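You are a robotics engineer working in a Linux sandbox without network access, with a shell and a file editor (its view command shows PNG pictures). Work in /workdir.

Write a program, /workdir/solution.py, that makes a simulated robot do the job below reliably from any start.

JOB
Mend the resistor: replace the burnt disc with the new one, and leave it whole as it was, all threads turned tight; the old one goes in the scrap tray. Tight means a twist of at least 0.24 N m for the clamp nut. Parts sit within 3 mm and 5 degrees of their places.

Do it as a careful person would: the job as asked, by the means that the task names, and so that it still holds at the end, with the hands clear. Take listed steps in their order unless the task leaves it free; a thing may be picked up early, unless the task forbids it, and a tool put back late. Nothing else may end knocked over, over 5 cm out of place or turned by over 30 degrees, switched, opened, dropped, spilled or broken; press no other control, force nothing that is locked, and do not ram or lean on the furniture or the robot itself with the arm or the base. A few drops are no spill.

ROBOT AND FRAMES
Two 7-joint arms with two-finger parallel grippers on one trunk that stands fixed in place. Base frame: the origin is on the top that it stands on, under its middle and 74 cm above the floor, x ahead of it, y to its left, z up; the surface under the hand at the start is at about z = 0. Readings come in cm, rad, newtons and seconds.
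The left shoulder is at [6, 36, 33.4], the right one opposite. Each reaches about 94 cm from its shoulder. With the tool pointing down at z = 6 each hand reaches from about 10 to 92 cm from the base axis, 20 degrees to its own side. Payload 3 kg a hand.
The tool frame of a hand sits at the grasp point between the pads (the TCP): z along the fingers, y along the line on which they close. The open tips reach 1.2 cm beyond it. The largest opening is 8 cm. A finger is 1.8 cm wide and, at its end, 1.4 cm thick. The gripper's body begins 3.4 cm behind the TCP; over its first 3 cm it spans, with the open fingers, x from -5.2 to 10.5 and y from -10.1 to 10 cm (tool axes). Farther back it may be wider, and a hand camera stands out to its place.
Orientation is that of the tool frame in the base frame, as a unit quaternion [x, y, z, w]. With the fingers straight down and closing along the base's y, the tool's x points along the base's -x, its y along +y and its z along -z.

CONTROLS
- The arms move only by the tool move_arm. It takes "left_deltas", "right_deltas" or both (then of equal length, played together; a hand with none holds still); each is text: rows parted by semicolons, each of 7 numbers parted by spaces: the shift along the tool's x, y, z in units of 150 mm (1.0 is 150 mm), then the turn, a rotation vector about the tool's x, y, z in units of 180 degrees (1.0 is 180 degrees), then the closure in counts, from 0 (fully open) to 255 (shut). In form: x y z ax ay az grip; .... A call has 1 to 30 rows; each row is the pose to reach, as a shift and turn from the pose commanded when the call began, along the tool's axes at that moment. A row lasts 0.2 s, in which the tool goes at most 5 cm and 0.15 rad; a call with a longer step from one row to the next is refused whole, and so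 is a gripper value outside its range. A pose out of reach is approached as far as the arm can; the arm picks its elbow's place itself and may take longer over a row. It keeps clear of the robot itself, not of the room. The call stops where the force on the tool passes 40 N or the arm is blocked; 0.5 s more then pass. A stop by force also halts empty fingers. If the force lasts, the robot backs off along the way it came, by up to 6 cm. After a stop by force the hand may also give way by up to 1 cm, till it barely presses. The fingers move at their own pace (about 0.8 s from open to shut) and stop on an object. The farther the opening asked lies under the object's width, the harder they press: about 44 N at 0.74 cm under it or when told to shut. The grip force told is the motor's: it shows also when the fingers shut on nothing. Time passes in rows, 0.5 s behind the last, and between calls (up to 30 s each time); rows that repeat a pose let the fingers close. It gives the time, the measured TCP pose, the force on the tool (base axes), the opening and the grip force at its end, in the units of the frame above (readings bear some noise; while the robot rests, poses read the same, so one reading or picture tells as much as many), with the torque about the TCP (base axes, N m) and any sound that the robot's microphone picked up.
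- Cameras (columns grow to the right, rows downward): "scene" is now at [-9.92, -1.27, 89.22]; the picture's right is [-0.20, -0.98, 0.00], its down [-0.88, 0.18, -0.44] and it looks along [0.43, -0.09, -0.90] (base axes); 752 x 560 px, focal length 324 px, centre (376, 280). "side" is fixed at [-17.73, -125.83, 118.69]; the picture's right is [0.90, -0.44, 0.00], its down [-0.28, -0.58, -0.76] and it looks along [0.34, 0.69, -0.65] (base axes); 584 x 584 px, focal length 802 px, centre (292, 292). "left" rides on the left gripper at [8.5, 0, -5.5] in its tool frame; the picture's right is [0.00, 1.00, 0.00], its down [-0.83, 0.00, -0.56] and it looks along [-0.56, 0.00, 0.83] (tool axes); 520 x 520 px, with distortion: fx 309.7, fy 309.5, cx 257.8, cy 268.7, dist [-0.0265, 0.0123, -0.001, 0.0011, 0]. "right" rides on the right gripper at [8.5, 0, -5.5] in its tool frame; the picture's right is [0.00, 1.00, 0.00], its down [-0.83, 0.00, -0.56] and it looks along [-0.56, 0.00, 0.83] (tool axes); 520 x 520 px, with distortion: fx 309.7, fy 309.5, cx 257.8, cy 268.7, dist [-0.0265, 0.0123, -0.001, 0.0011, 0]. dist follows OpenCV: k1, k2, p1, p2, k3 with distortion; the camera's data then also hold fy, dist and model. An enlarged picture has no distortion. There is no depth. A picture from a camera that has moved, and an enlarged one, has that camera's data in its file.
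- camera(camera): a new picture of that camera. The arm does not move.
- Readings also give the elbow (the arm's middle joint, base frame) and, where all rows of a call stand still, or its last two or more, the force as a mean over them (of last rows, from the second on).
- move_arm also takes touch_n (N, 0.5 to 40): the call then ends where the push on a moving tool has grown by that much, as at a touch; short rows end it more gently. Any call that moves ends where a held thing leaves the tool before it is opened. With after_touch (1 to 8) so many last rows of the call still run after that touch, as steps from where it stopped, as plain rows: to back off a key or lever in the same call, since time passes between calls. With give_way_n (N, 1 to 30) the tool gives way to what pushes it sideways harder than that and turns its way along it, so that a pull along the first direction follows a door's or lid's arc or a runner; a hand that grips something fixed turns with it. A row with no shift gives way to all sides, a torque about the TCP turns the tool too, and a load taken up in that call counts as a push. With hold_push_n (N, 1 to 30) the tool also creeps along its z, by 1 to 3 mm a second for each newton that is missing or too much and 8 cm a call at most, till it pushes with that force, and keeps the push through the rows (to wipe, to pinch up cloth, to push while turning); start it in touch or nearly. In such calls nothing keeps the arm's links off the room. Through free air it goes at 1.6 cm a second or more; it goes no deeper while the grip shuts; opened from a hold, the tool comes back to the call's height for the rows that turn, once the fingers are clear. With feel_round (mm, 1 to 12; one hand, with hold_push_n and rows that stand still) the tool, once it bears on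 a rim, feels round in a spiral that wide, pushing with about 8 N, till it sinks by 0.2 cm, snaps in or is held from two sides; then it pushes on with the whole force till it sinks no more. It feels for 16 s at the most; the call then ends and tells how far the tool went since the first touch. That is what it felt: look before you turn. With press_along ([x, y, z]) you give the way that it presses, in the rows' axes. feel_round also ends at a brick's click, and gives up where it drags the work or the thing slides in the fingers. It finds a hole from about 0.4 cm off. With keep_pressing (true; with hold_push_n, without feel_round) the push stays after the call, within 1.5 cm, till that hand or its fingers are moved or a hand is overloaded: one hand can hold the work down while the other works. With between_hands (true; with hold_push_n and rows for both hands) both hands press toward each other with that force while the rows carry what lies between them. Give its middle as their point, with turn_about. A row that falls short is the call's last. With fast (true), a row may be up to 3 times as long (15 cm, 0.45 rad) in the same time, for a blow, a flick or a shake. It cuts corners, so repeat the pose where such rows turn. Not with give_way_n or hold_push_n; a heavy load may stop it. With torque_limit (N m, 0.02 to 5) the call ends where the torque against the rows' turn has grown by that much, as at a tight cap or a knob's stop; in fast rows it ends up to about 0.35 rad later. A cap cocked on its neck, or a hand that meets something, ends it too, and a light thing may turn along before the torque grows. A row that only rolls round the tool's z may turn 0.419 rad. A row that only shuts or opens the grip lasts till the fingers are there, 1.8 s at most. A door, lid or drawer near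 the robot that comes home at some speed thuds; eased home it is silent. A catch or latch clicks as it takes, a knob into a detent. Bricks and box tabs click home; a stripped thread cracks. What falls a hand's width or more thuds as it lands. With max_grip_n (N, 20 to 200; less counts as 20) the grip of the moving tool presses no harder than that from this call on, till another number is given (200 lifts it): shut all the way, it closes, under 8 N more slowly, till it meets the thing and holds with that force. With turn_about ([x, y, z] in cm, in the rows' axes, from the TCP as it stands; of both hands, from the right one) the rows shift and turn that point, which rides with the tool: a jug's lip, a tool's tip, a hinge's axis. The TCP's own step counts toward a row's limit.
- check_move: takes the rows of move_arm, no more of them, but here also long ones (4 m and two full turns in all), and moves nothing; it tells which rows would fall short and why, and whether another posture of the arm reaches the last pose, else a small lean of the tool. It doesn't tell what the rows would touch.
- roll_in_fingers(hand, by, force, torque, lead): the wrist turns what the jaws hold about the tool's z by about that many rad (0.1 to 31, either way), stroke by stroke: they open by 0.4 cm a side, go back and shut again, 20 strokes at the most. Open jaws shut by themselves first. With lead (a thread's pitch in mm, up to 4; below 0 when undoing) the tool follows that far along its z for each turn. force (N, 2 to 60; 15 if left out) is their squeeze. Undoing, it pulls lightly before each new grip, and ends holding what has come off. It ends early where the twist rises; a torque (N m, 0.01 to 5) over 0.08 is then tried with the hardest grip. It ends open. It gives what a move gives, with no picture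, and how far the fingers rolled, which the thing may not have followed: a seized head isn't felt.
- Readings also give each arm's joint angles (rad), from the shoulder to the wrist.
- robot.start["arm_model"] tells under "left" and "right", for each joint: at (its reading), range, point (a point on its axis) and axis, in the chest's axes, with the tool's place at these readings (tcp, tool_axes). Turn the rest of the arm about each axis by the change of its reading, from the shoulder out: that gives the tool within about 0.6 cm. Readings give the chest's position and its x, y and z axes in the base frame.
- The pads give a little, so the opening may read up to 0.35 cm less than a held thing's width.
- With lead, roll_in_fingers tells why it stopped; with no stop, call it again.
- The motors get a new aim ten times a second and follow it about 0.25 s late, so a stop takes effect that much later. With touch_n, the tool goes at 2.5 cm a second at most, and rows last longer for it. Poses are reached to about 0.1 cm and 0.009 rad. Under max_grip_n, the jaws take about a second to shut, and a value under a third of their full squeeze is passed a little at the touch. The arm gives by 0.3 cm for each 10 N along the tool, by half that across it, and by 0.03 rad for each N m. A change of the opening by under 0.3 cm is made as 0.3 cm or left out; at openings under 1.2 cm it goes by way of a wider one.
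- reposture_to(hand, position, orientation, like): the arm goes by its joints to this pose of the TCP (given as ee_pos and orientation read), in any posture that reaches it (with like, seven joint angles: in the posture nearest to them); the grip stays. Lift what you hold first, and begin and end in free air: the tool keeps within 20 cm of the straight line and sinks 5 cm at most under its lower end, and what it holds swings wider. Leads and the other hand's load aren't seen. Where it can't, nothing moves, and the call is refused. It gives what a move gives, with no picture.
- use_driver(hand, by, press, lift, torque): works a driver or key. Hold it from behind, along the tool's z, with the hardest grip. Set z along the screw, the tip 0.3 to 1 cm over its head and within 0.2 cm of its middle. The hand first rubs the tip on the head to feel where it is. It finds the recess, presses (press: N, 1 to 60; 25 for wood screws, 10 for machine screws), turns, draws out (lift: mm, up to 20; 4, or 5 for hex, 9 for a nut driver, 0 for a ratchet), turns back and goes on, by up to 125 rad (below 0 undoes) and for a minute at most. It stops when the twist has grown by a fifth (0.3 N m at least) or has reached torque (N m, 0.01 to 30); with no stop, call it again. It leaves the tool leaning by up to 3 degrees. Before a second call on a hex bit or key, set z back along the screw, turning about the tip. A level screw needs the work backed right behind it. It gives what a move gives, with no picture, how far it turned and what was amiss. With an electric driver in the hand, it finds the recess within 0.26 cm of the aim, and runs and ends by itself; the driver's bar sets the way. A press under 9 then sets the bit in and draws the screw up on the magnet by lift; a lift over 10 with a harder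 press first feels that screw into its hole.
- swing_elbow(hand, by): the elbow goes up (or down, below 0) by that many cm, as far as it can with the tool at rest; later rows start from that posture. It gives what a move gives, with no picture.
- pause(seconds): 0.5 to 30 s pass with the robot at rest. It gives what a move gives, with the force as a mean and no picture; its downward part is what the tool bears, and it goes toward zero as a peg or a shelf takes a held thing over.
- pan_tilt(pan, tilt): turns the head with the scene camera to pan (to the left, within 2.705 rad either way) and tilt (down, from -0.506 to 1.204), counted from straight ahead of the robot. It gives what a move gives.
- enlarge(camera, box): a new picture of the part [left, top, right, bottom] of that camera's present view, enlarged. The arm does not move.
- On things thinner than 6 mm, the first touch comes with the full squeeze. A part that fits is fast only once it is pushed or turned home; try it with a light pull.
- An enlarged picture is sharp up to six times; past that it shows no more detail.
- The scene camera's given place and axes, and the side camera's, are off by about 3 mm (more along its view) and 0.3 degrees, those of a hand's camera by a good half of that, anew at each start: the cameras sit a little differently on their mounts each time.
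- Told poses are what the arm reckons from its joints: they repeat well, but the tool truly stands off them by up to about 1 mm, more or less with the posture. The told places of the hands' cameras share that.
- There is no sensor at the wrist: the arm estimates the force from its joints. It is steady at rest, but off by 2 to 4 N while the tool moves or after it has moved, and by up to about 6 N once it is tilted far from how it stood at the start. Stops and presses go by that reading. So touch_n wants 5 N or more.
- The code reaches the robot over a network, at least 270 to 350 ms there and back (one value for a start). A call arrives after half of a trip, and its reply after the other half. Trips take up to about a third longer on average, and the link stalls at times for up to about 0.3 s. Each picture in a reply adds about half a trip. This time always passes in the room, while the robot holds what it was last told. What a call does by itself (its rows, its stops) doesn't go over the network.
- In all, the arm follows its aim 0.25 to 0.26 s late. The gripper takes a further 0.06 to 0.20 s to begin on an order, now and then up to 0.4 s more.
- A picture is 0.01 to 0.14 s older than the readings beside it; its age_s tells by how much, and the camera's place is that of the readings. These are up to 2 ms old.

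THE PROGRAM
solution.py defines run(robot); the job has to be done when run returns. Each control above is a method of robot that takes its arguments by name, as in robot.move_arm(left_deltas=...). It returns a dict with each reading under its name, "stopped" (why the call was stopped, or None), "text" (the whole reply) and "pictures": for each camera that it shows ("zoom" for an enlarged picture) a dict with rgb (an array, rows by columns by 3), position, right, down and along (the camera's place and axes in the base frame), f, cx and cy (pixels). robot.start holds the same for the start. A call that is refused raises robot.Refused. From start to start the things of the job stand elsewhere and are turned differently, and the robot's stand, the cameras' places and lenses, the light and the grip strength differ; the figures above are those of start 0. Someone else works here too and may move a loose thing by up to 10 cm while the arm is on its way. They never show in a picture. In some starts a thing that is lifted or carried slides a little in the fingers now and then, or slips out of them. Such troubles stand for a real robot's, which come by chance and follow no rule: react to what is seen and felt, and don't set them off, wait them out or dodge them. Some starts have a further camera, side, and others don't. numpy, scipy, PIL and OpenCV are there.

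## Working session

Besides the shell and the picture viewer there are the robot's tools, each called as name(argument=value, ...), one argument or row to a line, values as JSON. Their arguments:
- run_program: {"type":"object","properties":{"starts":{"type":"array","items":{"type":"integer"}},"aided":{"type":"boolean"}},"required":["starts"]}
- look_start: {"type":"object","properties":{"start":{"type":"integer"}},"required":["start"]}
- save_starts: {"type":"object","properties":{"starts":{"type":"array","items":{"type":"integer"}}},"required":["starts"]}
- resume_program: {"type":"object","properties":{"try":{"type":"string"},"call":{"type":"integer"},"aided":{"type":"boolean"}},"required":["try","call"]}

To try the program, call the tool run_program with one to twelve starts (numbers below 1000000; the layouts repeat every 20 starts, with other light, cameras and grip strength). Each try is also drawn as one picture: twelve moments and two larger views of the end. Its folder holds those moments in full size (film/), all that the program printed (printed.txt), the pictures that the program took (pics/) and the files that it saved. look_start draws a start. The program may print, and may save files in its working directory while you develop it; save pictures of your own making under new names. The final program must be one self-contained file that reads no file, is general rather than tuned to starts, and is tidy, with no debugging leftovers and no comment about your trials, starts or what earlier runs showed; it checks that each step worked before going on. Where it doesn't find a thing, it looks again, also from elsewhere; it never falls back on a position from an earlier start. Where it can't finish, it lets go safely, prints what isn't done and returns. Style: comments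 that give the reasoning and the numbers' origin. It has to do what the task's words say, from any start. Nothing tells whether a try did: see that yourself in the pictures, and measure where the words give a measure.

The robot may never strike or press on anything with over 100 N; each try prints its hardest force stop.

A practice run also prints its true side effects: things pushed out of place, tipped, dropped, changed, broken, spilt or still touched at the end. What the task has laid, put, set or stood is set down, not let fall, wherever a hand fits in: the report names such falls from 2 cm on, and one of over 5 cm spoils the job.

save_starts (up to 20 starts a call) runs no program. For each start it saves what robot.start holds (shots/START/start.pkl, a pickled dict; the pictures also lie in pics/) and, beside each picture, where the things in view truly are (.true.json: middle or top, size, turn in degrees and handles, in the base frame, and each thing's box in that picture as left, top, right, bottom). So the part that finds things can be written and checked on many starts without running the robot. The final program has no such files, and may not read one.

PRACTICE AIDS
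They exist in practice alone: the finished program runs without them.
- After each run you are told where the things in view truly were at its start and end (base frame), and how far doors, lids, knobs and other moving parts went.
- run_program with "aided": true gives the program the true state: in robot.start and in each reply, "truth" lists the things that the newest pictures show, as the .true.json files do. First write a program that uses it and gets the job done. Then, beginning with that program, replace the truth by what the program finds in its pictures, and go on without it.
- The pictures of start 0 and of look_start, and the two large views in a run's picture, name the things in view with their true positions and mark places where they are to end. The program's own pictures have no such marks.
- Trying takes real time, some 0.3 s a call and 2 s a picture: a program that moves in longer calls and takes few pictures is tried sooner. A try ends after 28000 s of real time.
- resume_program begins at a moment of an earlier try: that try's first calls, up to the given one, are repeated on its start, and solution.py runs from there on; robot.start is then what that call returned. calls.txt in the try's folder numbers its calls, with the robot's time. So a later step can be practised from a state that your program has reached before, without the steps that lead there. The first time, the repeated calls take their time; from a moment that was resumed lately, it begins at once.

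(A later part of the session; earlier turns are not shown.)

```bash
cd /workdir && cat src/c_plan.py src/d_arm.py
```

```text
# ----------------------------------------------------------------------------------------------
# Planning: from which side the hand comes
# ----------------------------------------------------------------------------------------------

TRAVEL = 22.5      # TCP height on the way: a held disc then passes 2.8 cm over the nut
OVERPASS = 32.0    # the same for the leaflet's top


@dataclass(frozen=True)
class Pose:
    """At lean 0 the fingers point down; with lean the hand tips toward its yaw, camera on top."""
    point: np.ndarray
    yaw: float
    lean: float = 0.0

    @property
    def axes(self):
        return Rotation.from_euler("ZY", [self.yaw, 180 + self.lean], degrees=True).as_matrix()

    def at(self, point):
        return Pose(point, self.yaw, self.lean)

    def at_height(self, z):
        return self.at(flat(self.point) + z * UP)

    def above(self, rise):
        return self.at(self.point + rise * UP)

    def toward(self, other, share):
        return Pose(self.point + share * (other.point - self.point),
                    self.yaw + share * (other.yaw - self.yaw),
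                    self.lean + share * (other.lean - self.lean))


def box_gap(beyond):
    """The distance from a box (below 0 inside), from how far a point lies beyond each side."""
    return np.linalg.norm(np.maximum(beyond, 0), axis=-1) + np.minimum(beyond.max(-1), 0)


@dataclass
class Solid:
    """An upright box or round post that the hand has to keep clear of."""
    centre: np.ndarray        # of its underside
    yaw: float
    size: tuple               # depth, width, height
    radius: float = 0.0       # added on all sides: a post is a box of no depth and width
    hollow: bool = False      # only its walls count

    def level_gap(self, points):
        local = (points - self.centre) @ turned(self.yaw)
        return box_gap(np.abs(local[..., :2]) - np.array(self.size[:2]) / 2) - self.radius

    def gap(self, points):
        level = self.level_gap(points)
        if self.hollow:
            level = np.abs(level + 0.2) - 0.2
        half = self.size[2] / 2
        return box_gap(np.stack([level, np.abs(points[..., 2] - self.centre[2] - half) - half], -1))


def post(centre, radius, height):
    return Solid(np.asarray(centre, float), 0.0, (0.0, 0.0, height), radius)


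def leaflet_solids(centre, yaw):
    """The leaning sheet as a flight of steps with a margin; its stand ends 6 cm behind its top."""
    depth, width, height = LEAFLET
    return [Solid(centre + heading(yaw) * (3 + low * depth / 2) + UP * low * height, yaw,
                  ((1 - low) * depth + 6, width, height / 8), radius=1.5)
            for low in np.arange(8) / 8]


def hand_balls(opening):
    """The hand as balls (x, y, z, radius) in the tool frame, from its given sizes and pictures."""
    fingers = [(0, side * (opening / 2 + out), z, radius)
               for side in (-1, 1) for out, z, radius in ((0.7, 0.2, 1.0), (1.2, -2.0, 1.4))]
    palm = [(x, y, -4.6, 1.2) for x in (-1, 1) for y in np.linspace(-9, 9, 9)]
    ridge = [(x, y, z, 1.05) for x, z in ((-2.9, -4.8), (-4.4, -5.2))      # opposite the camera
             for y in np.linspace(-7, 7, 9)]
    body = [(0, y, -8.5, 3.2) for y in np.linspace(-7, 7, 5)]
    camera = [(8.8, 0, -6.2, 2.3), (5.5, 0, -9.0, 2.0)]
    wrist = [(0, 0, z, 4.6) for z in (-13, -17, -21, -25)]
    return np.array(fingers + palm + ridge + body + camera + wrist, float)


class Linkage:
    """The arm's joints, worked out for many postures at once."""

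    def __init__(self, start, side):
        self.model = {key: np.array(item, float) for key, item in start["arm_model"][side].items()}
        self.chest = (np.array(start["chest position"], float),
                      np.array(start["chest axes"], float).T)

    def forward(self, angles):
        """The TCP, the tool's axes, and each joint's point and axis."""
        shift, turn = (np.repeat([part], len(angles), axis=0) for part in self.chest)
        joints, axes = [], []
        for point, axis, change in zip(self.model["point"], unit(self.model["axis"]),
                                       (angles - self.model["at"]).T):
            joints.append(shift + turn @ point)
            axes.append(turn @ axis)
            turn = turn @ Rotation.from_rotvec(np.outer(change, axis)).as_matrix()
            shift = joints[-1] - turn @ point
        return (shift + turn @ self.model["tcp"], turn @ self.model["tool_axes"].T,
                np.stack(joints, axis=1), np.stack(axes, axis=1))

    def leeway(self, angles):
        """How far each joint is from its nearer stop, in rad."""
        low, high = self.model["range"].T
        return np.minimum(angles - low, high - angles)

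    def reach(self, angles, points, tools):
        """Damped least squares toward these poses; gives the angles and the miss in cm."""
        lever = 30.0      # cm per rad, to weigh turns against shifts
        low, high = self.model["range"].T
        for _ in range(12):
            tcp, tool, joints, axes = self.forward(angles)
            twist = Rotation.from_matrix(tools @ tool.transpose(0, 2, 1)).as_rotvec()
            error = np.hstack([(points - tcp) / lever, twist])[..., None]
            shifts = np.cross(axes, tcp[:, None] - joints) / lever
            rates = np.dstack([shifts, axes]).transpose(0, 2, 1)
            inverse = np.linalg.solve(rates @ rates.transpose(0, 2, 1) + 1e-3 * np.eye(6),
                                      rates).transpose(0, 2, 1)
            # The spare freedom goes to keeping off the stops and keeping the elbow up.
            wish = 0.2 * np.sign(low + high - 2 * angles) * np.exp(-4 * self.leeway(angles))
            wish[:, 2] -= 0.05 * angles[:, 2]
            change = wish + (inverse @ (error - rates @ wish[..., None]))[..., 0]
            change /= np.maximum(np.abs(change).max(axis=1, keepdims=True) / 0.2, 1)
            angles = np.clip(angles + change, low, high)
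        return angles, lever * np.linalg.norm(error[..., 0], axis=1)

    def rehearse(self, angles, ways, opening, solids):
        """For each way (a list of poses): the least gap to any solid, and the least leeway."""
        angles = np.tile(angles, (len(ways), 1))
        balls = hand_balls(opening)
        # The forearm is 12 cm thick, and the arm may put it 2 cm from where it is reckoned here.
        # Toward the wrist it bulges to one side, where the sixth joint's housing stands out 13 cm.
        up, out = np.array([(0, 0), (0.25, 0), (0.5, 0), (0, 8), (0.25, 5)]).T[..., None]
        radii = np.r_[balls[:, 3], np.full(len(up), 8.0)]
        gap, leeway = np.full((2, len(ways)), np.inf)
        for poses in zip(*ways):
            points = np.array([pose.point for pose in poses])
            tools = np.array([pose.axes for pose in poses])
            angles, miss = self.reach(angles, points, tools)
            _, _, joints, axes = self.forward(angles)
            elbow, wrist = joints[:, 3:4], joints[:, 5:6]
            forearm = wrist + up * (elbow - wrist) + out * axes[:, 5:6]
            hand = points[:, None] + balls[:, :3] @ tools.transpose(0, 2, 1)
            centres = np.hstack([hand, forearm])
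            gaps = [(solid.gap(centres) - radii).min(axis=1) for solid in solids]
            gap = np.min([gap, forearm[..., 2].min(axis=1) - radii[-1], *gaps], axis=0)
            leeway = np.minimum(leeway, np.where(miss < 1.0, self.leeway(angles).min(axis=1), -1))
        return gap, leeway


# ----------------------------------------------------------------------------------------------
# Moving
# ----------------------------------------------------------------------------------------------

ROW_SHIFT, ROW_TURN, ROW_ROLL = 4.5, 0.135, 0.4   # cm and rad: a little under the limits of a row
CALL_ROWS = 23                                    # keeps the turn of one call under 180 degrees
TOUCH = 6.0                                       # N: above the 2 to 4 N by which the reading errs
GIVE = 0.03                                       # cm for each N along the tool
STILL = (0, 0, 0), (0, 0, 0)                      # a row without shift or turn


class Arm:
    """One arm with its gripper and hand camera."""

    def __init__(self, robot, side):
        self.robot, self.side, self.reply = robot, side, robot.start
        self.linkage = Linkage(robot.start, side)
        self.shoulder = self.linkage.model["point"][0]
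        self.first_view = View(robot.start["pictures"][side])
        self.first_point, self.first_axes = self.point, self.axes
        self.first_angles = self.reading("joint angles")
        self.aim = self.point                # where the TCP is told to be; rows count from there
        self.camera_error = np.zeros(3)      # by this it sees things out of place (tool frame)
        self.camera_gain = self.first_view.gain
        self.opening = float(self.reading("gripper_width"))
        self.held_width = 0.0
        self.hurdles = []                    # solids as high as the leaflet

    def reading(self, name):
        return np.array(self.reply[f"{self.side}_{name}"], float)

    @property
    def point(self):
        return self.reading("ee_pos")

    @property
    def axes(self):
        return Rotation.from_quat(self.reading("orientation")).as_matrix()

    def bearing(self, point):
        """The direction from the shoulder to a point, in degrees."""
        x, y, _ = point - self.shoulder
        return np.degrees(np.arctan2(y, x))

    @property
    def pose(self):
        """The measured pose. Its yaw counts on past 180 degrees: the last joint tells how far."""
        model, (_, across, along) = self.linkage.model, self.axes.T
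        wrist = self.reading("joint angles")[6] * (model["axis"][6] @ model["tool_axes"][2])
        roughly = self.bearing(self.point) - np.degrees(wrist)
        yaw = roughly + (np.degrees(np.arctan2(-across[0], across[1])) - roughly + 180) % 360 - 180
        return Pose(self.point, yaw, np.degrees(np.arctan2(-along @ heading(yaw), -along[2])))

    def rows_to(self, poses):
        """These poses as rows: a shift in cm and a turn in rad, along the tool's present axes."""
        point, axes, turn, rows = self.aim, self.axes, np.zeros(3), []
        for pose in poses:
            # Past half a turn, the rotation vector has to grow on instead of flipping over.
            short = Rotation.from_matrix(axes.T @ pose.axes).as_rotvec()
            long = short - 2 * np.pi * unit(short + 1e-12)
            turn = short if np.linalg.norm(short - turn) < np.linalg.norm(long - turn) else long
            rows.append(((pose.point - point) @ axes, turn))
        return rows

    def deltas(self, rows):
        closure = round(255 * max(1 - self.opening / 8, 0))
        lines = [" ".join(f"{n:.5f}" for n in (*np.divide(shift, 15), *np.divide(turn, np.pi)))
                 for shift, turn in rows]
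        return {f"{self.side}_deltas": "; ".join(f"{line} {closure}" for line in lines)}

    def can_follow(self, poses):
        """Whether the joints allow this way, and it keeps clear of the robot itself."""
        return "fall short" not in self.robot.check_move(**self.deltas(self.rows_to(poses)))["text"]

    def play(self, rows, **options):
        """Run rows; True unless an asked touch or twist ended them."""
        self.reply = self.robot.move_arm(**self.deltas(rows), **options)
        self.aim = self.point
        if self.reading("gripper_width") < self.held_width - 0.8:
            self.held_width = 0.0
            raise Setback("the part slipped out of the fingers")
        if self.reply["stopped"] and not options:
            raise Setback(f"the arm was stopped ({self.reply['stopped']})")
        return not self.reply["stopped"]

    def play_on_the_spot(self, rows, **options):
        """The same, but keeping count of the aim: a load holds the TCP up to 5 mm off it."""
        aim = self.aim + self.axes @ rows[-1][0]
        if free := self.play(rows, **options):
            self.aim = aim
        return free

    def move(self, *goals, step=ROW_SHIFT, **options):
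        """Go straight through these poses; True unless an asked touch ended the move."""
        goals = list(goals)
        while goals:
            poses = [self.pose.at(self.aim)]
            while goals and len(poses) <= CALL_ROWS:
                last, goal, room = poses[-1], goals[0], CALL_ROWS + 1 - len(poses)
                turn = np.radians(np.hypot(goal.yaw - last.yaw, goal.lean - last.lean))
                shift = np.linalg.norm(goal.point - last.point)
                count = int(max(shift / step, turn / ROW_TURN)) + 1
                poses += [last.toward(goal, (row + 1) / count) for row in range(min(count, room))]
                if count <= room:
                    goals.pop(0)
            if not self.play(self.rows_to(poses[1:]), **options):
                return False
            if not options and np.linalg.norm(self.point - poses[-1].point) > 1.0:
                raise Setback("the arm fell short of a pose")
        return True

    def feel_to(self, goal, touch_n):
        """Go there by feel; False if something bars the way. A single touch may be a misreading."""
        return any(self.move(goal, touch_n=touch_n) for _ in range(4))

    def way_to(self, goal):
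        """Up, across over everything on the mat, and down; in steps short enough to be checked."""
        up, across = (pose.at_height(max(pose.point[2], TRAVEL)) for pose in (self.pose, goal))
        way = [up.toward(across, k / 8) for k in range(9)]
        for hurdle in self.hurdles:
            # The hand's body reaches 11 cm to the side, so it is up before it comes that near.
            gaps = hurdle.level_gap(np.array([pose.point for pose in way]))
            heights = np.interp(gaps, (12, 18), (OVERPASS, TRAVEL))
            way = [pose.at_height(max(pose.point[2], z)) for pose, z in zip(way, heights)]
        return way + [way[-1].toward(goal, 0.5), goal]

    def travel(self, goal):
        self.move(*self.way_to(goal))

    def get_up(self):
        """Rise by feel; where the folded arm bars the way, step away from the shoulder first."""
        for _ in range(4):
            pose = self.pose
            untouched = self.move(pose.at_height(max(pose.point[2], TRAVEL)), touch_n=TOUCH)
            if self.point[2] > TRAVEL - 2:
                return
            if untouched:
                outward = heading(self.bearing(self.point))
                self.move(self.pose.at(self.point + 2 * outward), touch_n=TOUCH)

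    def reposture(self, goal):
        """Go to this pose by the joints, in the posture that the arm began in, if it can."""
        with suppress(self.robot.Refused):
            self.reply = self.robot.reposture_to(
                hand=self.side, position=goal.point.tolist(), like=self.first_angles.tolist(),
                orientation=Rotation.from_matrix(goal.axes).as_quat().tolist())
            self.aim = self.point

    def roll(self, degrees, step=ROW_ROLL, **options):
        """Turn about the fingers' own direction; pointing down, above 0 is anticlockwise."""
        angle = np.radians(degrees)
        turns = np.linspace(0, -angle, int(abs(angle) / step) + 2)
        return self.play_on_the_spot([((0, 0, 0), (0, 0, turn)) for turn in turns], **options)

    def press(self, force):
        """Bear down on what the upright hand holds, by aiming as much deeper as the arm gives."""
        self.play_on_the_spot([((0, 0, GIVE * (force - self.reading("force")[2])), (0, 0, 0))])

    def relax(self):
        """Stop pressing, by aiming at where the hand is."""
        self.move(self.pose)

    def feel_for_hole(self):
        """Press the held part straight down, and spiral round until it slides on."""
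        down = (-UP @ self.axes).tolist()
        self.play([STILL, STILL], hold_push_n=8, feel_round=4, press_along=down)

    def open(self, width):
        self.opening, self.held_width = width, 0.0
        self.play_on_the_spot([STILL])

    def grip(self, width):
        """Shut the fingers; True if they stop on a thing of this width (the pads give a little)."""
        self.open(0.0)
        if -0.5 < self.reading("gripper_width") - width < 0.2:
            self.held_width = width
        return self.held_width > 0

    def look(self, point, radius):
        """An enlarged picture of what lies within this radius of a point."""
        as_at_first = self.first_point + self.first_axes @ ((point - self.point) @ self.axes)
        box = self.first_view.box_round(as_at_first, radius)
        reply = self.robot.enlarge(camera=self.side, box=box)
        view = View(reply["pictures"]["zoom"], -self.axes @ self.camera_error, self.camera_gain)
        self.camera_gain = view.gain
        return view
```

```bash
cd /workdir && cat t_109.py off.py src/z_dev.py tr.sh; ls runs | tail -50
```

```text
from off import *
k=9
r=R(k); job=Job(r); T=truth(k)
def place(n):
    t=T[n]; return np.array([*t["centre"][:2],0.]), t["yaw"]+90
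job.rod=np.array([*T["clamp nut"]["centre"][:2],0.]); job.foot=Solid(job.rod,0,FOOT)
job.tray=Solid(job.rod+[2,-29,0],0,TRAY,hollow=True)
nd=np.array([*T["new disc"]["centre"][:2],0.]); job.dish=Solid(nd,T["spares dish"]["yaw"]+90 if "spares dish" in T else 0,DISH,hollow=True)
print(place("leaflet"))
job.leaflet=leaflet_solids(*place("leaflet")); job.new_disc.base=nd+FLOOR*UP
arm=job.arm
for part,p in zip(job.stack[::-1][:4],[(38.1,29.5),(44,23.5),(50,29.5),(56,20.5)]):
    part.where,part.base="mat",np.array([*p,0.])
job.new_disc.where="rod"
fin=job.stack[3]
def put(pose):
    ang=np.array([arm.first_angles])
    for q in waypoints(arm.pose,pose):
        ang,miss=arm.linkage.reach(ang,q.point[None],q.axes[None])
    arm.reply=dict(arm.reply); arm.reply["right_joint angles"]=ang[0]; arm.reply["right_ee_pos"]=pose.point; arm.reply["right_orientation"]=Rotation.from_matrix(pose.axes).as_quat()
for start in [Pose(job.rod+UP*TRAVEL,y,LEAN) for y in (-30,30,90,150,200)]+[Pose(HOME*[1,-1,1],0.)]:
    put(start)
    for lean in (LEAN,0):
        poses=job.grips(fin,fin.base,lean)
        ways=[job.visit(p,"mat") for p in poses]
        gap,lee=arm.linkage.rehearse(arm.reading("joint angles"),ways,fin.width+PLAY,job.solids(fin))
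        gap2,lee2=arm.linkage.rehearse(arm.reading("joint angles"),ways,fin.width+PLAY,[s for s in job.solids(fin) if not any(s is l for l in job.leaflet)])
        print(start.yaw,lean,gap.round(1)); print('   no leaflet',gap2.round(1)); print('   lee',lee.round(2))
print([round(p.yaw) for p in poses])
import pickle, json, numpy as np, glob
src = "".join(open(f"/workdir/src/{n}.py").read() for n in ("a_head","b_vision","c_plan","d_arm","e_job"))
exec(src)
np.set_printoptions(precision=2, suppress=True, linewidth=220)
class R:
    Refused = Exception
    def __init__(s, k): s.start = pickle.load(open(f"/workdir/shots/{k}/start.pkl","rb"))
def truth(k):
    out = {}
    for f in sorted(glob.glob(f"/workdir/shots/{k}/pics/*.true.json")):
        d = json.load(open(f))
        for t in (d if isinstance(d, list) else d.get("things", d)):
            out.setdefault(t["name"], t)
    return out
if __name__ == "__main__":
    print(truth(11))


# ---- development logging (not in the final program) ----
import pickle, time, traceback, os
from PIL import Image
np.set_printoptions(precision=2, suppress=True, linewidth=200)
_LOG = []
_N = {"call": 0, "t": 0.0, "truth": None, "pic": 0}
def log(*a):
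    with open("log.txt", "a") as f: print(*a, file=f)
class _Proxy:
    def __init__(s, robot): s._r = robot; s.start = robot.start; s.Refused = robot.Refused
    def __getattr__(s, name):
        fn = getattr(s._r, name)
        def call(**kw):
            r = fn(**kw); _N["call"] += 1
            if "t" in r: _N["t"] = r["t"]
            short = {k: (v if not k.endswith("deltas") else "%d rows" % (v.count(";") + 1)) for k, v in kw.items()}
            h = "left" if "left_deltas" in kw else "right"
            extra = [l for l in r["text"].split("\n") if not l.startswith(("left", "right", "chest", "head", "t:", "stopped"))]
            if h + "_ee_pos" in r:
                log("  #%d %.1f %s %s p%s F%s Tz %s w%s j%s %s %s" % (_N["call"], _N["t"], name, short, r[h + "_ee_pos"], r[h + "_force"], r[h + "_ft_torque"][2], r[h + "_gripper_width"], np.array(r[h + "_joint angles"]), r["stopped"] or "", extra or ""))
            else:
                log("  #%d %s %s %s" % (_N["call"], name, short, r["text"][:150] if name == "check_move" else ""))
            if r.get("truth"):
                log("     truth", "; ".join("%s %s %s t%s" % (t["name"], t.get("centre"), t.get("yaw"), t.get("tilt")) for t in r["truth"] if "centre" in t and t["name"] != "leaflet"))
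            if r.get("pictures", {}).get("zoom"):
                pickle.dump(dict(pic=r["pictures"]["zoom"], truth=r.get("truth")), open("p%03d.pkl" % _N["call"], "wb"))
            return r
        return call
def _trace(cls, names):
    for n in names:
        def wrap(fn, n=n):
            def inner(self, *a, **k):
                if n == "bring":
                    log("#%d t=%.0f" % (_N["call"], _N["t"]))
                log("%s(%s)" % (n, ", ".join(getattr(x, "name", None) or (str(x) if not callable(x) else "fn") for x in a)))
                out = fn(self, *a, **k)
                if n in ("calibrate",): log("   rod", self.rod.round(3).tolist(), "camera error", self.arm.camera_error.round(3).tolist())
                elif n == "measure_rod": log("   rod", self.rod.round(3).tolist())
                elif n == "survey": log("   ", self.foot, self.tray, self.dish, self.leaflet[0])
                elif n in ("locate", "search"): log("   ->", a[0].where, a[0].base)
                elif n in ("fit_stack", "hover_over_top"): pass
                elif out is not None and not isinstance(out, View): log("   %s ->" % n, out)
                return out
            return inner
        if hasattr(cls, n): setattr(cls, n, wrap(getattr(cls, n)))
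_trace(Job, "bring survey calibrate measure_rod locate search fell_on_rod shows_on_rod go_home free_the_hand pose_at_rod free_spot burnt_is_on_top close_on lift_off pick_up set_down park scrap measure_grip slide_on stroke comes_tight mount holds_fast undo start_thread tighten check_top".split())
AUDIT = False
_tighten = Job.tighten
def _audited(self):
    _tighten(self)
    if AUDIT and self.arm.reply.get("truth"):
        def yaws():
            T = self.arm.reply["truth"]
            return [[t["yaw"] for t in T if t["name"] == n and abs(t["centre"][2] - z) < 0.5][:1] for n, z in (("clamp nut", 16.5), ("blue disc", 6.1))]
        log("AUDIT begins")
        self.arm.move(self.pose_at_rod(self.nut, 15.6), touch_n=6)
        a = yaws(); self.grip_nut(); self.arm.roll(-22, step=0.05); b = yaws()
        print("audit (nut, foot) before", a, "after a free 22 degree turn", b)
        self.arm.open(4.7); self.arm.move(self.arm.pose.at_height(TRAVEL))
Job.tighten = _audited
_refine = refine
def refine(view, shape, *a, **k):
    out = _refine(view, shape, *a, **k)
    if shape[1] is STUD_TIP or k.get("hinge") is not None: log("     refine", out.base.round(3).tolist(), out.axis.round(3).tolist(), round(out.share, 2))
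    return out
_fit_near = fit_near
def fit_near(view, shape, *a, **k):
    out = _fit_near(view, shape, *a, **k)
    log("     fits", [(f.base.round(3).tolist(), round(f.share, 2)) for f in out[:2]])
    return out
_print = print
def print(*a, **k):
    if "file" in k: return _print(*a, **k)
    _print("#%d t=%.0f" % (_N["call"], _N["t"]), *a); log("PRINT", *a)
_run = run
def run(robot):
    try: _run(_Proxy(robot))
    except Exception: print(traceback.format_exc()[-1500:])
    print("end")
#!/bin/bash
# usage: tr.sh run fromcall tocall regex-of-things
awk "/#$2 /,/#$3 /" runs/$1*/log.txt | sed -E "s/'right_deltas': //; s/move_arm //; s/ the force on the tool changed.*/ TOUCH/; s/array//g; s/np.float64//g; s/ j\[[^]]*\]/${J:+&}/" | awk -v pat="$4" '/^     truth/{n=split(substr($0,11),a,";"); s=""; for(i=1;i<=n;i++) if (pat!="" && a[i] ~ pat) s=s ";" a[i]; if (s!="" && s!=last) print "        T" s; last=s; next} {print}' | cut -c1-${W:-210}
039_start109
040_start108
041_start105
042_start103
042_start105
042_start108
042_start109
042_start61
042_start62
042_start67
042_start69
042_start72
042_start73
042_start76
042_start79
043_start110
043_start111
043_start112
043_start113
043_start114
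043_start115
043_start116
043_start117
043_start118
043_start119
044_start110
045_start110
046_start119
047_start119
048_start119
049_start119
050_start220
050_start221
050_start222
050_start223
050_start224
050_start225
050_start226
050_start227
050_start228
050_start229
051_start224
052_start224
053_start224
054_start224
054_start63
054_start64
054_start66
054_start70
054_start77
```

```bash
cd /workdir && ls runs/054_start63 | head -30; cat runs/054_start63/printed.txt; J= W=200 ./tr.sh 054_start63 68 100 "clamp nut" | head -120
```

```text
calls.txt
film
film.png
log.txt
p005.pkl
p007.pkl
p009.pkl
p012.pkl
p014.pkl
p024.pkl
p031.pkl
p038.pkl
p045.pkl
p052.pkl
p059.pkl
p066.pkl
p081.pkl
p084.pkl
p089.pkl
p091.pkl
p093.pkl
p095.pkl
p098.pkl
p103.pkl
p106.pkl
p113.pkl
p119.pkl
p122.pkl
p125.pkl
p132.pkl
#75 t=144 Setback: the part slipped out of the fingers.
#150 t=301 Setback: the arm fell short of a pose.
#405 t=733 Setback: the nut is not down on the plate.
#430 t=784 The resistor is mended, and the burnt disc is in the scrap tray.
#430 t=784 end
  #68 132.3 {'1 rows'} p[30.99, -5.5, 17.86] F[1.2, 1.9, 1.6] Tz 0.03 w3.18  
        T; clamp nut [31.0, -5.5, 17.2] 124.0 t0
  #69 133.3 {'1 rows'} p[30.99, -5.5, 17.85] F[-0.4, 0.0, 7.6] Tz 0.03 w3.18  
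  #70 137.0 {'14 rows'} p[31.05, -5.51, 17.94] F[-2.4, 1.0, 8.7] Tz -0.09 w3.18  
        T; clamp nut [31.1, -5.5, 17.3] 52.0 t0
  #71 138.0 {'1 rows'} p[31.05, -5.53, 17.98] F[-4.3, 5.3, 0.6] Tz -0.03 w3.18  
        T; clamp nut [31.0, -5.5, 17.3] 51.0 t0
holds_fast()
  #72 140.2 {'7 rows', 'touch_n': 7.0} p[31.08, -5.55, 18.58] F[0.7, 2.2, -0.3] Tz 0.02 w3.18  
        T; clamp nut [31.1, -5.5, 18.0] 51.0 t0
   holds_fast -> False
  #73 141.3 {'1 rows', 'touch_n': 8.0} p[31.04, -5.56, 19.24] F[1.8, 1.8, 0.1] Tz -0.09 w3.18  
        T; clamp nut [31.1, -5.6, 18.6] 52.0 t0
park(clamp nut)
free_spot(clamp nut, 0.0)
  #74 check_move {'21 rows'} every row is in reach
        T; clamp nut [31.0, -5.6, 18.6] 52.0 t0
   free_spot -> Pose(point=([31.04, 24.49,  1.65]), yaw=(229.60565761384987), lean=0.0)
  #75 144.2 {'13 rows'} p[30.6, 7.47, 22.49] F[1.1, 1.1, -0.9] Tz 0.0 w0.0 stopped in row 5 (right hand): the held thing left the tool; the commanded pose is now the measured one ['heard: thud']
        T; clamp nut [18.7, 15.6, 1.4] 34.0 t179
PRINT Setback: the part slipped out of the fingers.
free_the_hand()
  #76 146.1 {'1 rows'} p[30.6, 7.47, 22.49] F[0.8, 1.0, -0.8] Tz -0.04 w6.78  
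        T; clamp nut [18.6, 15.5, 1.4] 33.0 t180
survey()
go_home()
  #77 check_move {'11 rows'} every row is in reach
  #78 151.8 {'23 rows'} p[34.27, -34.79, 37.32] F[1.5, 1.1, -0.9] Tz -0.1 w6.78  
  #79 155.0 {'12 rows'} p[36.0, -53.94, 44.1] F[1.7, 1.9, -0.2] Tz -0.02 w6.78  
  #80 156.8 reposture_to {'hand': 'right', 'position': [36.0, -54.0, 44.0], 'like': [0.049, -0.319, 0.068, 2.166, 0.023, 1.297, 0.108], 'orientation': [0.0, 1.0, 0.0, 6.123233995736766e-17]} p[36.0, -
  #81 enlarge {'camera': 'scene', 'box': [83, 76, 588, 452]} 
    Solid(centre=([31.2, -5.7,  0. ]), yaw=(-1.0), size=(10.0, 13.0, 1.0), radius=0.0, hollow=False) Solid(centre=([ 33.3, -34.8,   0. ]), yaw=(1.0), size=(12.0, 13.0, 3.0), radius=0.0, hollow=True) S
#81 t=157
bring(clamp nut, mat)
search(clamp nut)
fell_on_rod(clamp nut)
pose_at_rod(clamp nut, 15.6)
   pose_at_rod -> Pose(point=([31.04, -5.51, 17.25]), yaw=(232.60565761384987), lean=0.0)
  #82 164.1 {'23 rows'} p[32.68, -20.54, 29.33] F[0.8, 1.0, 2.5] Tz -0.08 w6.78  
  #83 167.3 {'12 rows'} p[31.08, -5.54, 22.51] F[0.0, 1.3, 1.3] Tz -0.02 w6.78  
shows_on_rod(Kind(radius=1.66, height=1.9, drums=((1.0, 0.0, 0.5), (1.66, 0.5, 1.9)), rings=((1.66, 0.5), (1.66, 1.9), (0.41, 1.9)), colour='dark', hold=1.65), 16.35)
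  #84 enlarge {'camera': 'right', 'box': [149, 173, 365, 388]} 
     fits [([31.686, -4.514, 16.595], (0.4)), ([31.798, -4.423, 16.863], (0.39))]
   shows_on_rod -> False
   fell_on_rod -> False
go_home()
  #85 check_move {'11 rows'} every row is in reach
  #86 173.6 {'23 rows'} p[34.54, -38.91, 37.24] F[0.3, 2.0, 0.8] Tz 0.01 w6.78  
  #87 176.8 {'12 rows'} p[35.98, -53.99, 43.99] F[-0.7, 2.4, 0.1] Tz -0.08 w6.78  
  #88 177.9 reposture_to {'hand': 'right', 'position': [36.0, -54.0, 44.0], 'like': [0.049, -0.319, 0.068, 2.166, 0.023, 1.297, 0.108], 'orientation': [0.0, 1.0, 0.0, 6.123233995736766e-17]} p[35.98, 
  #89 enlarge {'camera': 'scene', 'box': [223, 221, 395, 349]} 
     fits [([18.608, 15.351, 0.538], (0.54)), ([18.787, 15.457, -0.01], (0.52))]
  #90 181.6 {'11 rows'} p[37.91, -24.95, 40.12] F[1.5, 1.2, 2.4] Tz 0.1 w6.78  
  #91 enlarge {'camera': 'right', 'box': [321, 161, 520, 360]} 
     fits [([31.225, -4.234, 0.009], (0.41)), ([31.214, -4.122, -0.259], (0.41))]
  #92 185.3 {'11 rows'} p[38.02, -0.05, 40.08] F[0.4, 2.8, 2.2] Tz 0.2 w6.78  
  #93 enlarge {'camera': 'right', 'box': [204, 159, 403, 358]} 
     fits [([18.466, 15.834, -0.361], (0.42)), ([18.375, 15.921, -0.628], (0.42))]
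  #94 188.9 {'11 rows'} p[38.06, 21.98, 39.91] F[1.1, 1.9, 1.3] Tz 0.04 w6.78  
  #95 enlarge {'camera': 'right', 'box': [68, 159, 268, 359]} 
     fits [([18.502, 15.493, -0.705], (0.62)), ([18.577, 15.532, -0.459], (0.61))]
fell_on_rod(clamp nut)
pose_at_rod(clamp nut, 15.6)
   pose_at_rod -> Pose(point=([31.04, -5.51, 17.25]), yaw=(232.60565761384987), lean=0.0)
  #96 195.1 {'23 rows'} p[33.19, 3.18, 27.95] F[1.0, 2.5, 1.4] Tz -0.13 w6.78  
  #97 198.3 {'12 rows'} p[30.98, -5.5, 22.46] F[1.1, 2.4, 1.0] Tz 0.02 w6.78  
shows_on_rod(Kind(radius=1.66, height=1.9, drums=((1.0, 0.0, 0.5), (1.66, 0.5, 1.9)), rings=((1.66, 0.5), (1.66, 1.9), (0.41, 1.9)), colour='dark', hold=1.65), 16.35)
  #98 enlarge {'camera': 'right', 'box': [152, 173, 368, 389]} 
     fits [([31.688, -4.489, 16.602], (0.36)), ([31.801, -4.421, 16.863], (0.35))]
   shows_on_rod -> False
   fell_on_rod -> False
go_home()
  #99 check_move {'11 rows'} every row is in reach
  #100 204.6 {'23 rows'} p[34.49, -38.85, 37.33] F[-0.1, 3.1, -0.1] Tz 0.0 w6.78  
```

```bash
cd /workdir && cat runs/054_start224/printed.txt; tail -60 runs/054_start224/log.txt | cut -c1-260; cat t_seq.py
```

```text
#177 t=324 Setback: the fingers did not get round the new disc.
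#187 t=346 Setback: the new disc is not where it was.
#197 t=364 Setback: the hand cannot get at the new disc.
#209 t=384 Setback: the hand cannot get at the new disc.
#221 t=404 Setback: the hand cannot get at the new disc.
#233 t=424 Setback: the hand cannot get at the new disc.
#245 t=444 Setback: the hand cannot get at the new disc.
#257 t=464 Setback: the hand cannot get at the new disc.
#261 t=471 Stopped: a step failed 8 times. Not done: the upper fin is not on the rod; the top disc is not on the rod; the pressure plate is not on the rod; the clamp nut is not on the rod; the new disc is not on the rod; the nut is not known to be tight.
#261 t=471 end
     truth blue disc [31.2, -0.6, 6.1] -89.0 t0; cooling fin [31.2, -0.6, 7.9] -89.0 t0; new disc [41.6, 6.7, 1.1] 91.0 t0; cooling fin [19.1, -9.5, 0.7] -118.0 t0; blue disc [15.9, 17.1, 1.1] -89.0 t0; brass pressure plate [22.3, 11.5, 0.6] -73.0 t0; clamp nu
     fits [([41.094, 7.23, 0.465], np.float64(0.8)), ([41.339, 7.262, 0.041], np.float64(0.78))]
   -> mat [41.09  7.23  0.47]
pick_up(new disc, 37.0)
PRINT Setback: the hand cannot get at the new disc.
free_the_hand()
  #246 446.3 move_arm {'right_deltas': '1 rows'} p[35.99, -53.98, 44.02] F[0.5, 1.1, -1.2] Tz -0.02 w6.81 j[-0.26 -0.69 -0.21  2.41 -0.14  1.41 -0.4 ]  
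     truth blue disc [31.2, -0.6, 6.1] -89.0 t0; cooling fin [31.2, -0.6, 7.9] -89.0 t0; new disc [41.6, 6.7, 1.1] 91.0 t0; cooling fin [19.1, -9.5, 0.7] -118.0 t0; blue disc [15.9, 17.1, 1.1] -89.0 t0; brass pressure plate [22.3, 11.5, 0.6] -73.0 t0; clamp nu
survey()
go_home()
  #247 check_move {'right_deltas': '11 rows'} every row is in reach
     truth blue disc [31.2, -0.6, 6.1] -89.0 t0; cooling fin [31.2, -0.6, 7.9] -89.0 t0; new disc [41.6, 6.7, 1.1] 91.0 t0; cooling fin [19.1, -9.5, 0.7] -118.0 t0; blue disc [15.9, 17.1, 1.1] -89.0 t0; brass pressure plate [22.3, 11.5, 0.6] -73.0 t0; clamp nu
  #248 449.6 move_arm {'right_deltas': '11 rows'} p[36.05, -53.97, 44.0] F[0.6, 1.4, -0.4] Tz -0.09 w6.81 j[-0.26 -0.69 -0.21  2.41 -0.14  1.4  -0.4 ]  
     truth blue disc [31.2, -0.6, 6.1] -89.0 t0; cooling fin [31.2, -0.6, 7.9] -89.0 t0; new disc [41.6, 6.7, 1.1] 91.0 t0; cooling fin [19.1, -9.5, 0.7] -118.0 t0; blue disc [15.9, 17.1, 1.1] -89.0 t0; brass pressure plate [22.3, 11.5, 0.6] -73.0 t0; clamp nu
  #249 450.7 reposture_to {'hand': 'right', 'position': [36.0, -54.0, 44.0], 'like': [0.072, -0.15, 0.052, 2.15, 0.009, 1.143, 0.119], 'orientation': [0.0, 1.0, 0.0, 6.123233995736766e-17]} p[36.05, -53.97, 44.0] F[0.6, 1.4, -0.4] Tz -0.08 w6.81 j[-0.26 -0.69 
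     truth blue disc [31.2, -0.6, 6.1] -89.0 t0; cooling fin [31.2, -0.6, 7.9] -89.0 t0; new disc [41.6, 6.7, 1.1] 91.0 t0; cooling fin [19.1, -9.5, 0.7] -118.0 t0; blue disc [15.9, 17.1, 1.1] -89.0 t0; brass pressure plate [22.3, 11.5, 0.6] -73.0 t0; clamp nu
  #250 enlarge {'camera': 'scene', 'box': [195, 154, 586, 444]} 
     truth blue disc [31.2, -0.6, 6.1] -89.0 t0; cooling fin [31.2, -0.6, 7.9] -89.0 t0; new disc [41.6, 6.7, 1.1] 91.0 t0; cooling fin [19.1, -9.5, 0.7] -118.0 t0; blue disc [15.9, 17.1, 1.1] -89.0 t0; brass pressure plate [22.3, 11.5, 0.6] -73.0 t0; clamp nu
    Solid(centre=array([31.5,  0. ,  0. ]), yaw=np.float64(-2.0), size=(10.0, 13.0, 1.0), radius=0.0, hollow=False) Solid(centre=array([ 32.7, -29. ,   0. ]), yaw=np.float64(-1.0), size=(12.0, 13.0, 3.0), radius=0.0, hollow=True) Solid(centre=array([26.3, 25.5
#250 t=451
bring(new disc, rod)
search(new disc)
fell_on_rod(new disc)
pose_at_rod(new disc, 8.6)
  #251 check_move {'right_deltas': '21 rows'} every row is in reach
     truth blue disc [31.2, -0.6, 6.1] -89.0 t0; cooling fin [31.2, -0.6, 7.9] -89.0 t0; new disc [41.6, 6.7, 1.1] 91.0 t0; cooling fin [19.1, -9.5, 0.7] -118.0 t0; blue disc [15.9, 17.1, 1.1] -89.0 t0; brass pressure plate [22.3, 11.5, 0.6] -73.0 t0; clamp nu
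   pose_at_rod -> Pose(point=array([31.18, -0.6 , 10.5 ]), yaw=np.float64(-51.42686717348066), lean=37.0)
  #252 457.5 move_arm {'right_deltas': '19 rows'} p[31.12, -0.58, 22.59] F[0.7, 0.8, -2.9] Tz 0.17 w6.81 j[ 0.09 -0.19  0.67  2.58  1.    0.96  0.94]  
     truth blue disc [31.2, -0.6, 6.1] -89.0 t0; cooling fin [31.2, -0.6, 7.9] -89.0 t0; new disc [41.6, 6.7, 1.1] 91.0 t0; cooling fin [19.1, -9.5, 0.7] -118.0 t0; blue disc [15.9, 17.1, 1.1] -89.0 t0; brass pressure plate [22.3, 11.5, 0.6] -73.0 t0; clamp nu
shows_on_rod(Kind(radius=2.2, height=2.2, drums=((2.2, 0.1, 2.1), (2.1, 0.0, 2.2)), rings=((2.2, 0.1), (2.2, 2.1), (2.1, 2.2), (0.55, 2.2)), colour='grey', hold=2.15), 8.6)
  #253 enlarge {'camera': 'right', 'box': [192, 266, 325, 399]} 
     truth blue disc [31.2, -0.6, 6.1] -89.0 t0; cooling fin [31.2, -0.6, 7.9] -89.0 t0; new disc [41.6, 6.7, 1.1] 91.0 t0; cooling fin [19.1, -9.5, 0.7] -118.0 t0; blue disc [15.9, 17.1, 1.1] -89.0 t0; brass pressure plate [22.3, 11.5, 0.6] -73.0 t0; clamp nu
     fits [([30.77, -0.158, 9.198], np.float64(0.24)), ([30.778, -0.162, 8.931], np.float64(0.23))]
   shows_on_rod -> False
   fell_on_rod -> False
go_home()
  #254 check_move {'right_deltas': '11 rows'} every row is in reach
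     truth blue disc [31.2, -0.6, 6.1] -89.0 t0; cooling fin [31.2, -0.6, 7.9] -89.0 t0; new disc [41.6, 6.7, 1.1] 91.0 t0; cooling fin [19.1, -9.5, 0.7] -118.0 t0; blue disc [15.9, 17.1, 1.1] -89.0 t0; brass pressure plate [22.3, 11.5, 0.6] -73.0 t0; clamp nu
  #255 463.0 move_arm {'right_deltas': '19 rows'} p[35.83, -54.04, 43.97] F[0.4, 2.0, -0.3] Tz -0.18 w6.81 j[-0.26 -0.69 -0.21  2.41 -0.13  1.41 -0.41]  
     truth blue disc [31.2, -0.6, 6.1] -89.0 t0; cooling fin [31.2, -0.6, 7.9] -89.0 t0; new disc [41.6, 6.7, 1.1] 91.0 t0; cooling fin [19.1, -9.5, 0.7] -118.0 t0; blue disc [15.9, 17.1, 1.1] -89.0 t0; brass pressure plate [22.3, 11.5, 0.6] -73.0 t0; clamp nu
  #256 464.0 reposture_to {'hand': 'right', 'position': [36.0, -54.0, 44.0], 'like': [0.072, -0.15, 0.052, 2.15, 0.009, 1.143, 0.119], 'orientation': [0.0, 1.0, 0.0, 6.123233995736766e-17]} p[36.0, -54.03, 43.95] F[0.2, 2.1, -1.1] Tz -0.12 w6.81 j[-0.26 -0.68 
     truth blue disc [31.2, -0.6, 6.1] -89.0 t0; cooling fin [31.2, -0.6, 7.9] -89.0 t0; new disc [41.6, 6.7, 1.1] 91.0 t0; cooling fin [19.1, -9.5, 0.7] -118.0 t0; blue disc [15.9, 17.1, 1.1] -89.0 t0; brass pressure plate [22.3, 11.5, 0.6] -73.0 t0; clamp nu
  #257 enlarge {'camera': 'scene', 'box': [308, 234, 434, 328]} 
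     truth blue disc [31.2, -0.6, 6.1] -89.0 t0; cooling fin [31.2, -0.6, 7.9] -89.0 t0; new disc [41.6, 6.7, 1.1] 91.0 t0; cooling fin [19.1, -9.5, 0.7] -118.0 t0; blue disc [15.9, 17.1, 1.1] -89.0 t0; brass pressure plate [22.3, 11.5, 0.6] -73.0 t0; clamp nu
     fits [([41.339, 7.26, 0.039], np.float64(0.8)), ([41.34, 7.26, 0.038], np.float64(0.8))]
   -> mat [41.34  7.26  0.04]
pick_up(new disc, 37.0)
PRINT Setback: the hand cannot get at the new disc.
free_the_hand()
  #258 466.3 move_arm {'right_deltas': '1 rows'} p[36.0, -54.03, 43.95] F[0.2, 2.1, -1.1] Tz -0.12 w6.81 j[-0.26 -0.68 -0.21  2.41 -0.13  1.41 -0.41]  
     truth blue disc [31.2, -0.6, 6.1] -89.0 t0; cooling fin [31.2, -0.6, 7.9] -89.0 t0; new disc [41.6, 6.7, 1.1] 91.0 t0; cooling fin [19.1, -9.5, 0.7] -118.0 t0; blue disc [15.9, 17.1, 1.1] -89.0 t0; brass pressure plate [22.3, 11.5, 0.6] -73.0 t0; clamp nu
go_home()
  #259 check_move {'right_deltas': '11 rows'} every row is in reach
     truth blue disc [31.2, -0.6, 6.1] -89.0 t0; cooling fin [31.2, -0.6, 7.9] -89.0 t0; new disc [41.6, 6.7, 1.1] 91.0 t0; cooling fin [19.1, -9.5, 0.7] -118.0 t0; blue disc [15.9, 17.1, 1.1] -89.0 t0; brass pressure plate [22.3, 11.5, 0.6] -73.0 t0; clamp nu
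  #260 469.6 move_arm {'right_deltas': '11 rows'} p[36.0, -53.93, 44.07] F[0.0, 0.6, -1.0] Tz -0.11 w6.81 j[-0.26 -0.69 -0.21  2.41 -0.14  1.41 -0.4 ]  
     truth blue disc [31.2, -0.6, 6.1] -89.0 t0; cooling fin [31.2, -0.6, 7.9] -89.0 t0; new disc [41.6, 6.7, 1.1] 91.0 t0; cooling fin [19.1, -9.5, 0.7] -118.0 t0; blue disc [15.9, 17.1, 1.1] -89.0 t0; brass pressure plate [22.3, 11.5, 0.6] -73.0 t0; clamp nu
  #261 470.6 reposture_to {'hand': 'right', 'position': [36.0, -54.0, 44.0], 'like': [0.072, -0.15, 0.052, 2.15, 0.009, 1.143, 0.119], 'orientation': [0.0, 1.0, 0.0, 6.123233995736766e-17]} p[35.98, -54.05, 44.05] F[0.7, 0.0, -1.4] Tz -0.04 w6.81 j[-0.26 -0.68
     truth blue disc [31.2, -0.6, 6.1] -89.0 t0; cooling fin [31.2, -0.6, 7.9] -89.0 t0; new disc [41.6, 6.7, 1.1] 91.0 t0; cooling fin [19.1, -9.5, 0.7] -118.0 t0; blue disc [15.9, 17.1, 1.1] -89.0 t0; brass pressure plate [22.3, 11.5, 0.6] -73.0 t0; clamp nu
PRINT Stopped: a step failed 8 times. Not done: the upper fin is not on the rod; the top disc is not on the rod; the pressure plate is not on the rod; the clamp nut is not on the rod; the new disc is not on the rod; the nut is not known to be tight.
PRINT end
# plan-level rehearsal of the whole job with survey noise and pushes
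import sys, time, os
import pickle, json, glob, numpy as np
D=os.environ.get("SRC","src")
exec("".join(open(f"/workdir/{D}/{n}.py").read() for n in ("a_head","b_vision","c_plan","d_arm","e_job")))
from off import R, truth
np.set_printoptions(precision=1, suppress=True, linewidth=220)
PUSHES=int(os.environ.get("PUSH",0))
def build(k,rng):
    r=R(k); job=Job(r); T=truth(k); n=lambda s: np.r_[rng.normal(0,s,2),0]
    t=T["leaflet"]; job.rod=np.array([*T["clamp nut"]["centre"][:2],0.]); job.foot=Solid(job.rod+n(.5),0,FOOT)
    job.tray=Solid(job.rod+[2,-29,0]+n(.5),0,TRAY,hollow=True)
    nd=np.array([*T["new disc"]["centre"][:2],0.]); job.dish=Solid(nd+n(.5),T["new disc"]["yaw"],DISH,hollow=True)
    job.leaflet=leaflet_solids(np.array([*t["centre"][:2],0.])+n(.7), t["yaw"]+90+rng.normal(0,2)); job.new_disc.base=nd+FLOOR*UP
    arm=job.arm; arm.hurdles=job.leaflet[-1:]; arm.reply=dict(arm.reply)
    def trace(poses):
        ang=arm.reading("joint angles")[None]; worst=0
        for q in poses:
            for _ in range(2): ang,miss=arm.linkage.reach(ang,q.point[None],q.axes[None])
            worst=max(worst,miss[0])
        return ang[0],worst
    def can_follow(poses):
        balls=hand_balls(6.8)
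        for p in poses:
            c=p.point+balls[:,:3]@p.axes.T
            if not all(((np.hypot(c[:,0]-x,c[:,1]-y)-balls[:,3])[c[:,2]<h]>rr).all() for x,y,rr,h in ((0,0,4,90),(6,36,11,40),(6,-36,9,40))): return False
        return trace(poses)[1]<1.0
    def move(*goals,**kw):
        poses=[]; last=arm.pose
        for g in goals: poses+=[last.toward(g,s) for s in (.34,.67,1)]; last=g
        arm.reply["right_joint angles"]=trace(poses)[0]; arm.reply["right_ee_pos"]=last.point; arm.reply["right_orientation"]=Rotation.from_matrix(last.axes).as_quat(); arm.aim=last.point
        return True
    arm.can_follow,arm.move=can_follow,move
    def reposture(goal):
        arm.reply["right_joint angles"]=arm.first_angles; arm.reply["right_ee_pos"]=arm.first_point; arm.reply["right_orientation"]=Rotation.from_matrix(arm.first_axes).as_quat(); move(goal)
    arm.reposture=reposture
    return job
def play(k,seed):
    rng=np.random.default_rng(1000*seed+k); job=build(k,rng); arm=job.arm; out=[]
    job.go_home(); arm.travel(Pose(job.rod+UP*TRAVEL,job.stroke_yaw+STROKE))
    def park(part,lean=None):
        pose=job.free_spot(part,part.lean if lean is None else lean); arm.travel(job.lookout(pose,"mat")); arm.move(pose.above(HOVER)); part.where,part.base="mat",flat(pose.point); out.append(str(part.base[:2]))
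    def lift(part):
        pose=job.pose_at_rod(part,job.top-part.kind.height); arm.travel(pose.at_height(TRAVEL)); job.stack.pop(); part.where,part.lean="hand",pose.lean
    off=[]
    for _ in range(4):
        part=job.stack[-1]; lift(part); park(part); off.append(part)
    b=job.stack[-1]; lift(b); middle=job.tray.centre+FLOOR*UP
    pose=job.best_of([p for a in (-1.5,0,1.5) for p in job.grips(b,middle+.3*UP,TRAY_LEAN,a)]+job.grips(b,middle,LEAN,2.7),b,"tray")
    if pose is None: raise Setback("tray")
    arm.travel(job.lookout(pose,"tray")); b.where="tray"
    pushed=rng.integers(5) if PUSHES else -1
    for i,part in enumerate([job.new_disc]+off[::-1]):
        if i==pushed and i>0:
            for _ in range(60):
                p=part.base+rng.uniform(6,10)*heading(rng.uniform(0,360))
                if min(s.level_gap(p) for s in job.solids(but=part) if s.centre[2]<1)>part.kind.radius+.5 and on_mat(p,part.kind.radius): part.base=p; break
            out.append("push %s>%s"%(part.name,p[:2])); job.go_home()
        elif rng.random()<0.3: job.go_home(); out.append("home")
        want=part.lean_at(job.top)
        for again in range(4):
            for lean in (want,LEAN-want,LEAN/2):
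                if pose:=job.best_of(job.grips(part,part.base,lean),part,"mat"): break
                job.bad_spots.append(part.base)
            else: raise Setback("cannot get at %s %s %s"%(part.name,part.base[:2],out))
            arm.travel(job.lookout(pose,"mat")); arm.move(pose); part.where,part.lean="hand",lean
            if lean==want: break
            out.append("regrip"); park(part,want)
        else: raise Setback("regrip loop")
        pose=job.pose_at_rod(part,job.top); arm.travel(job.lookout(pose,"rod")); arm.move(pose.at_height(TRAVEL)); job.stack.append(part); part.where="rod"
    return out
if __name__=="__main__":
    for seed in range(int(sys.argv[2]),int(sys.argv[3])):
        for k in eval(sys.argv[1]):
            t=time.process_time()
            try: res=" ".join(play(k,seed))
            except Setback as e: res="FAIL %s"%e
            print(k,seed,"%.0fs"%(time.process_time()-t),res,flush=True)
```

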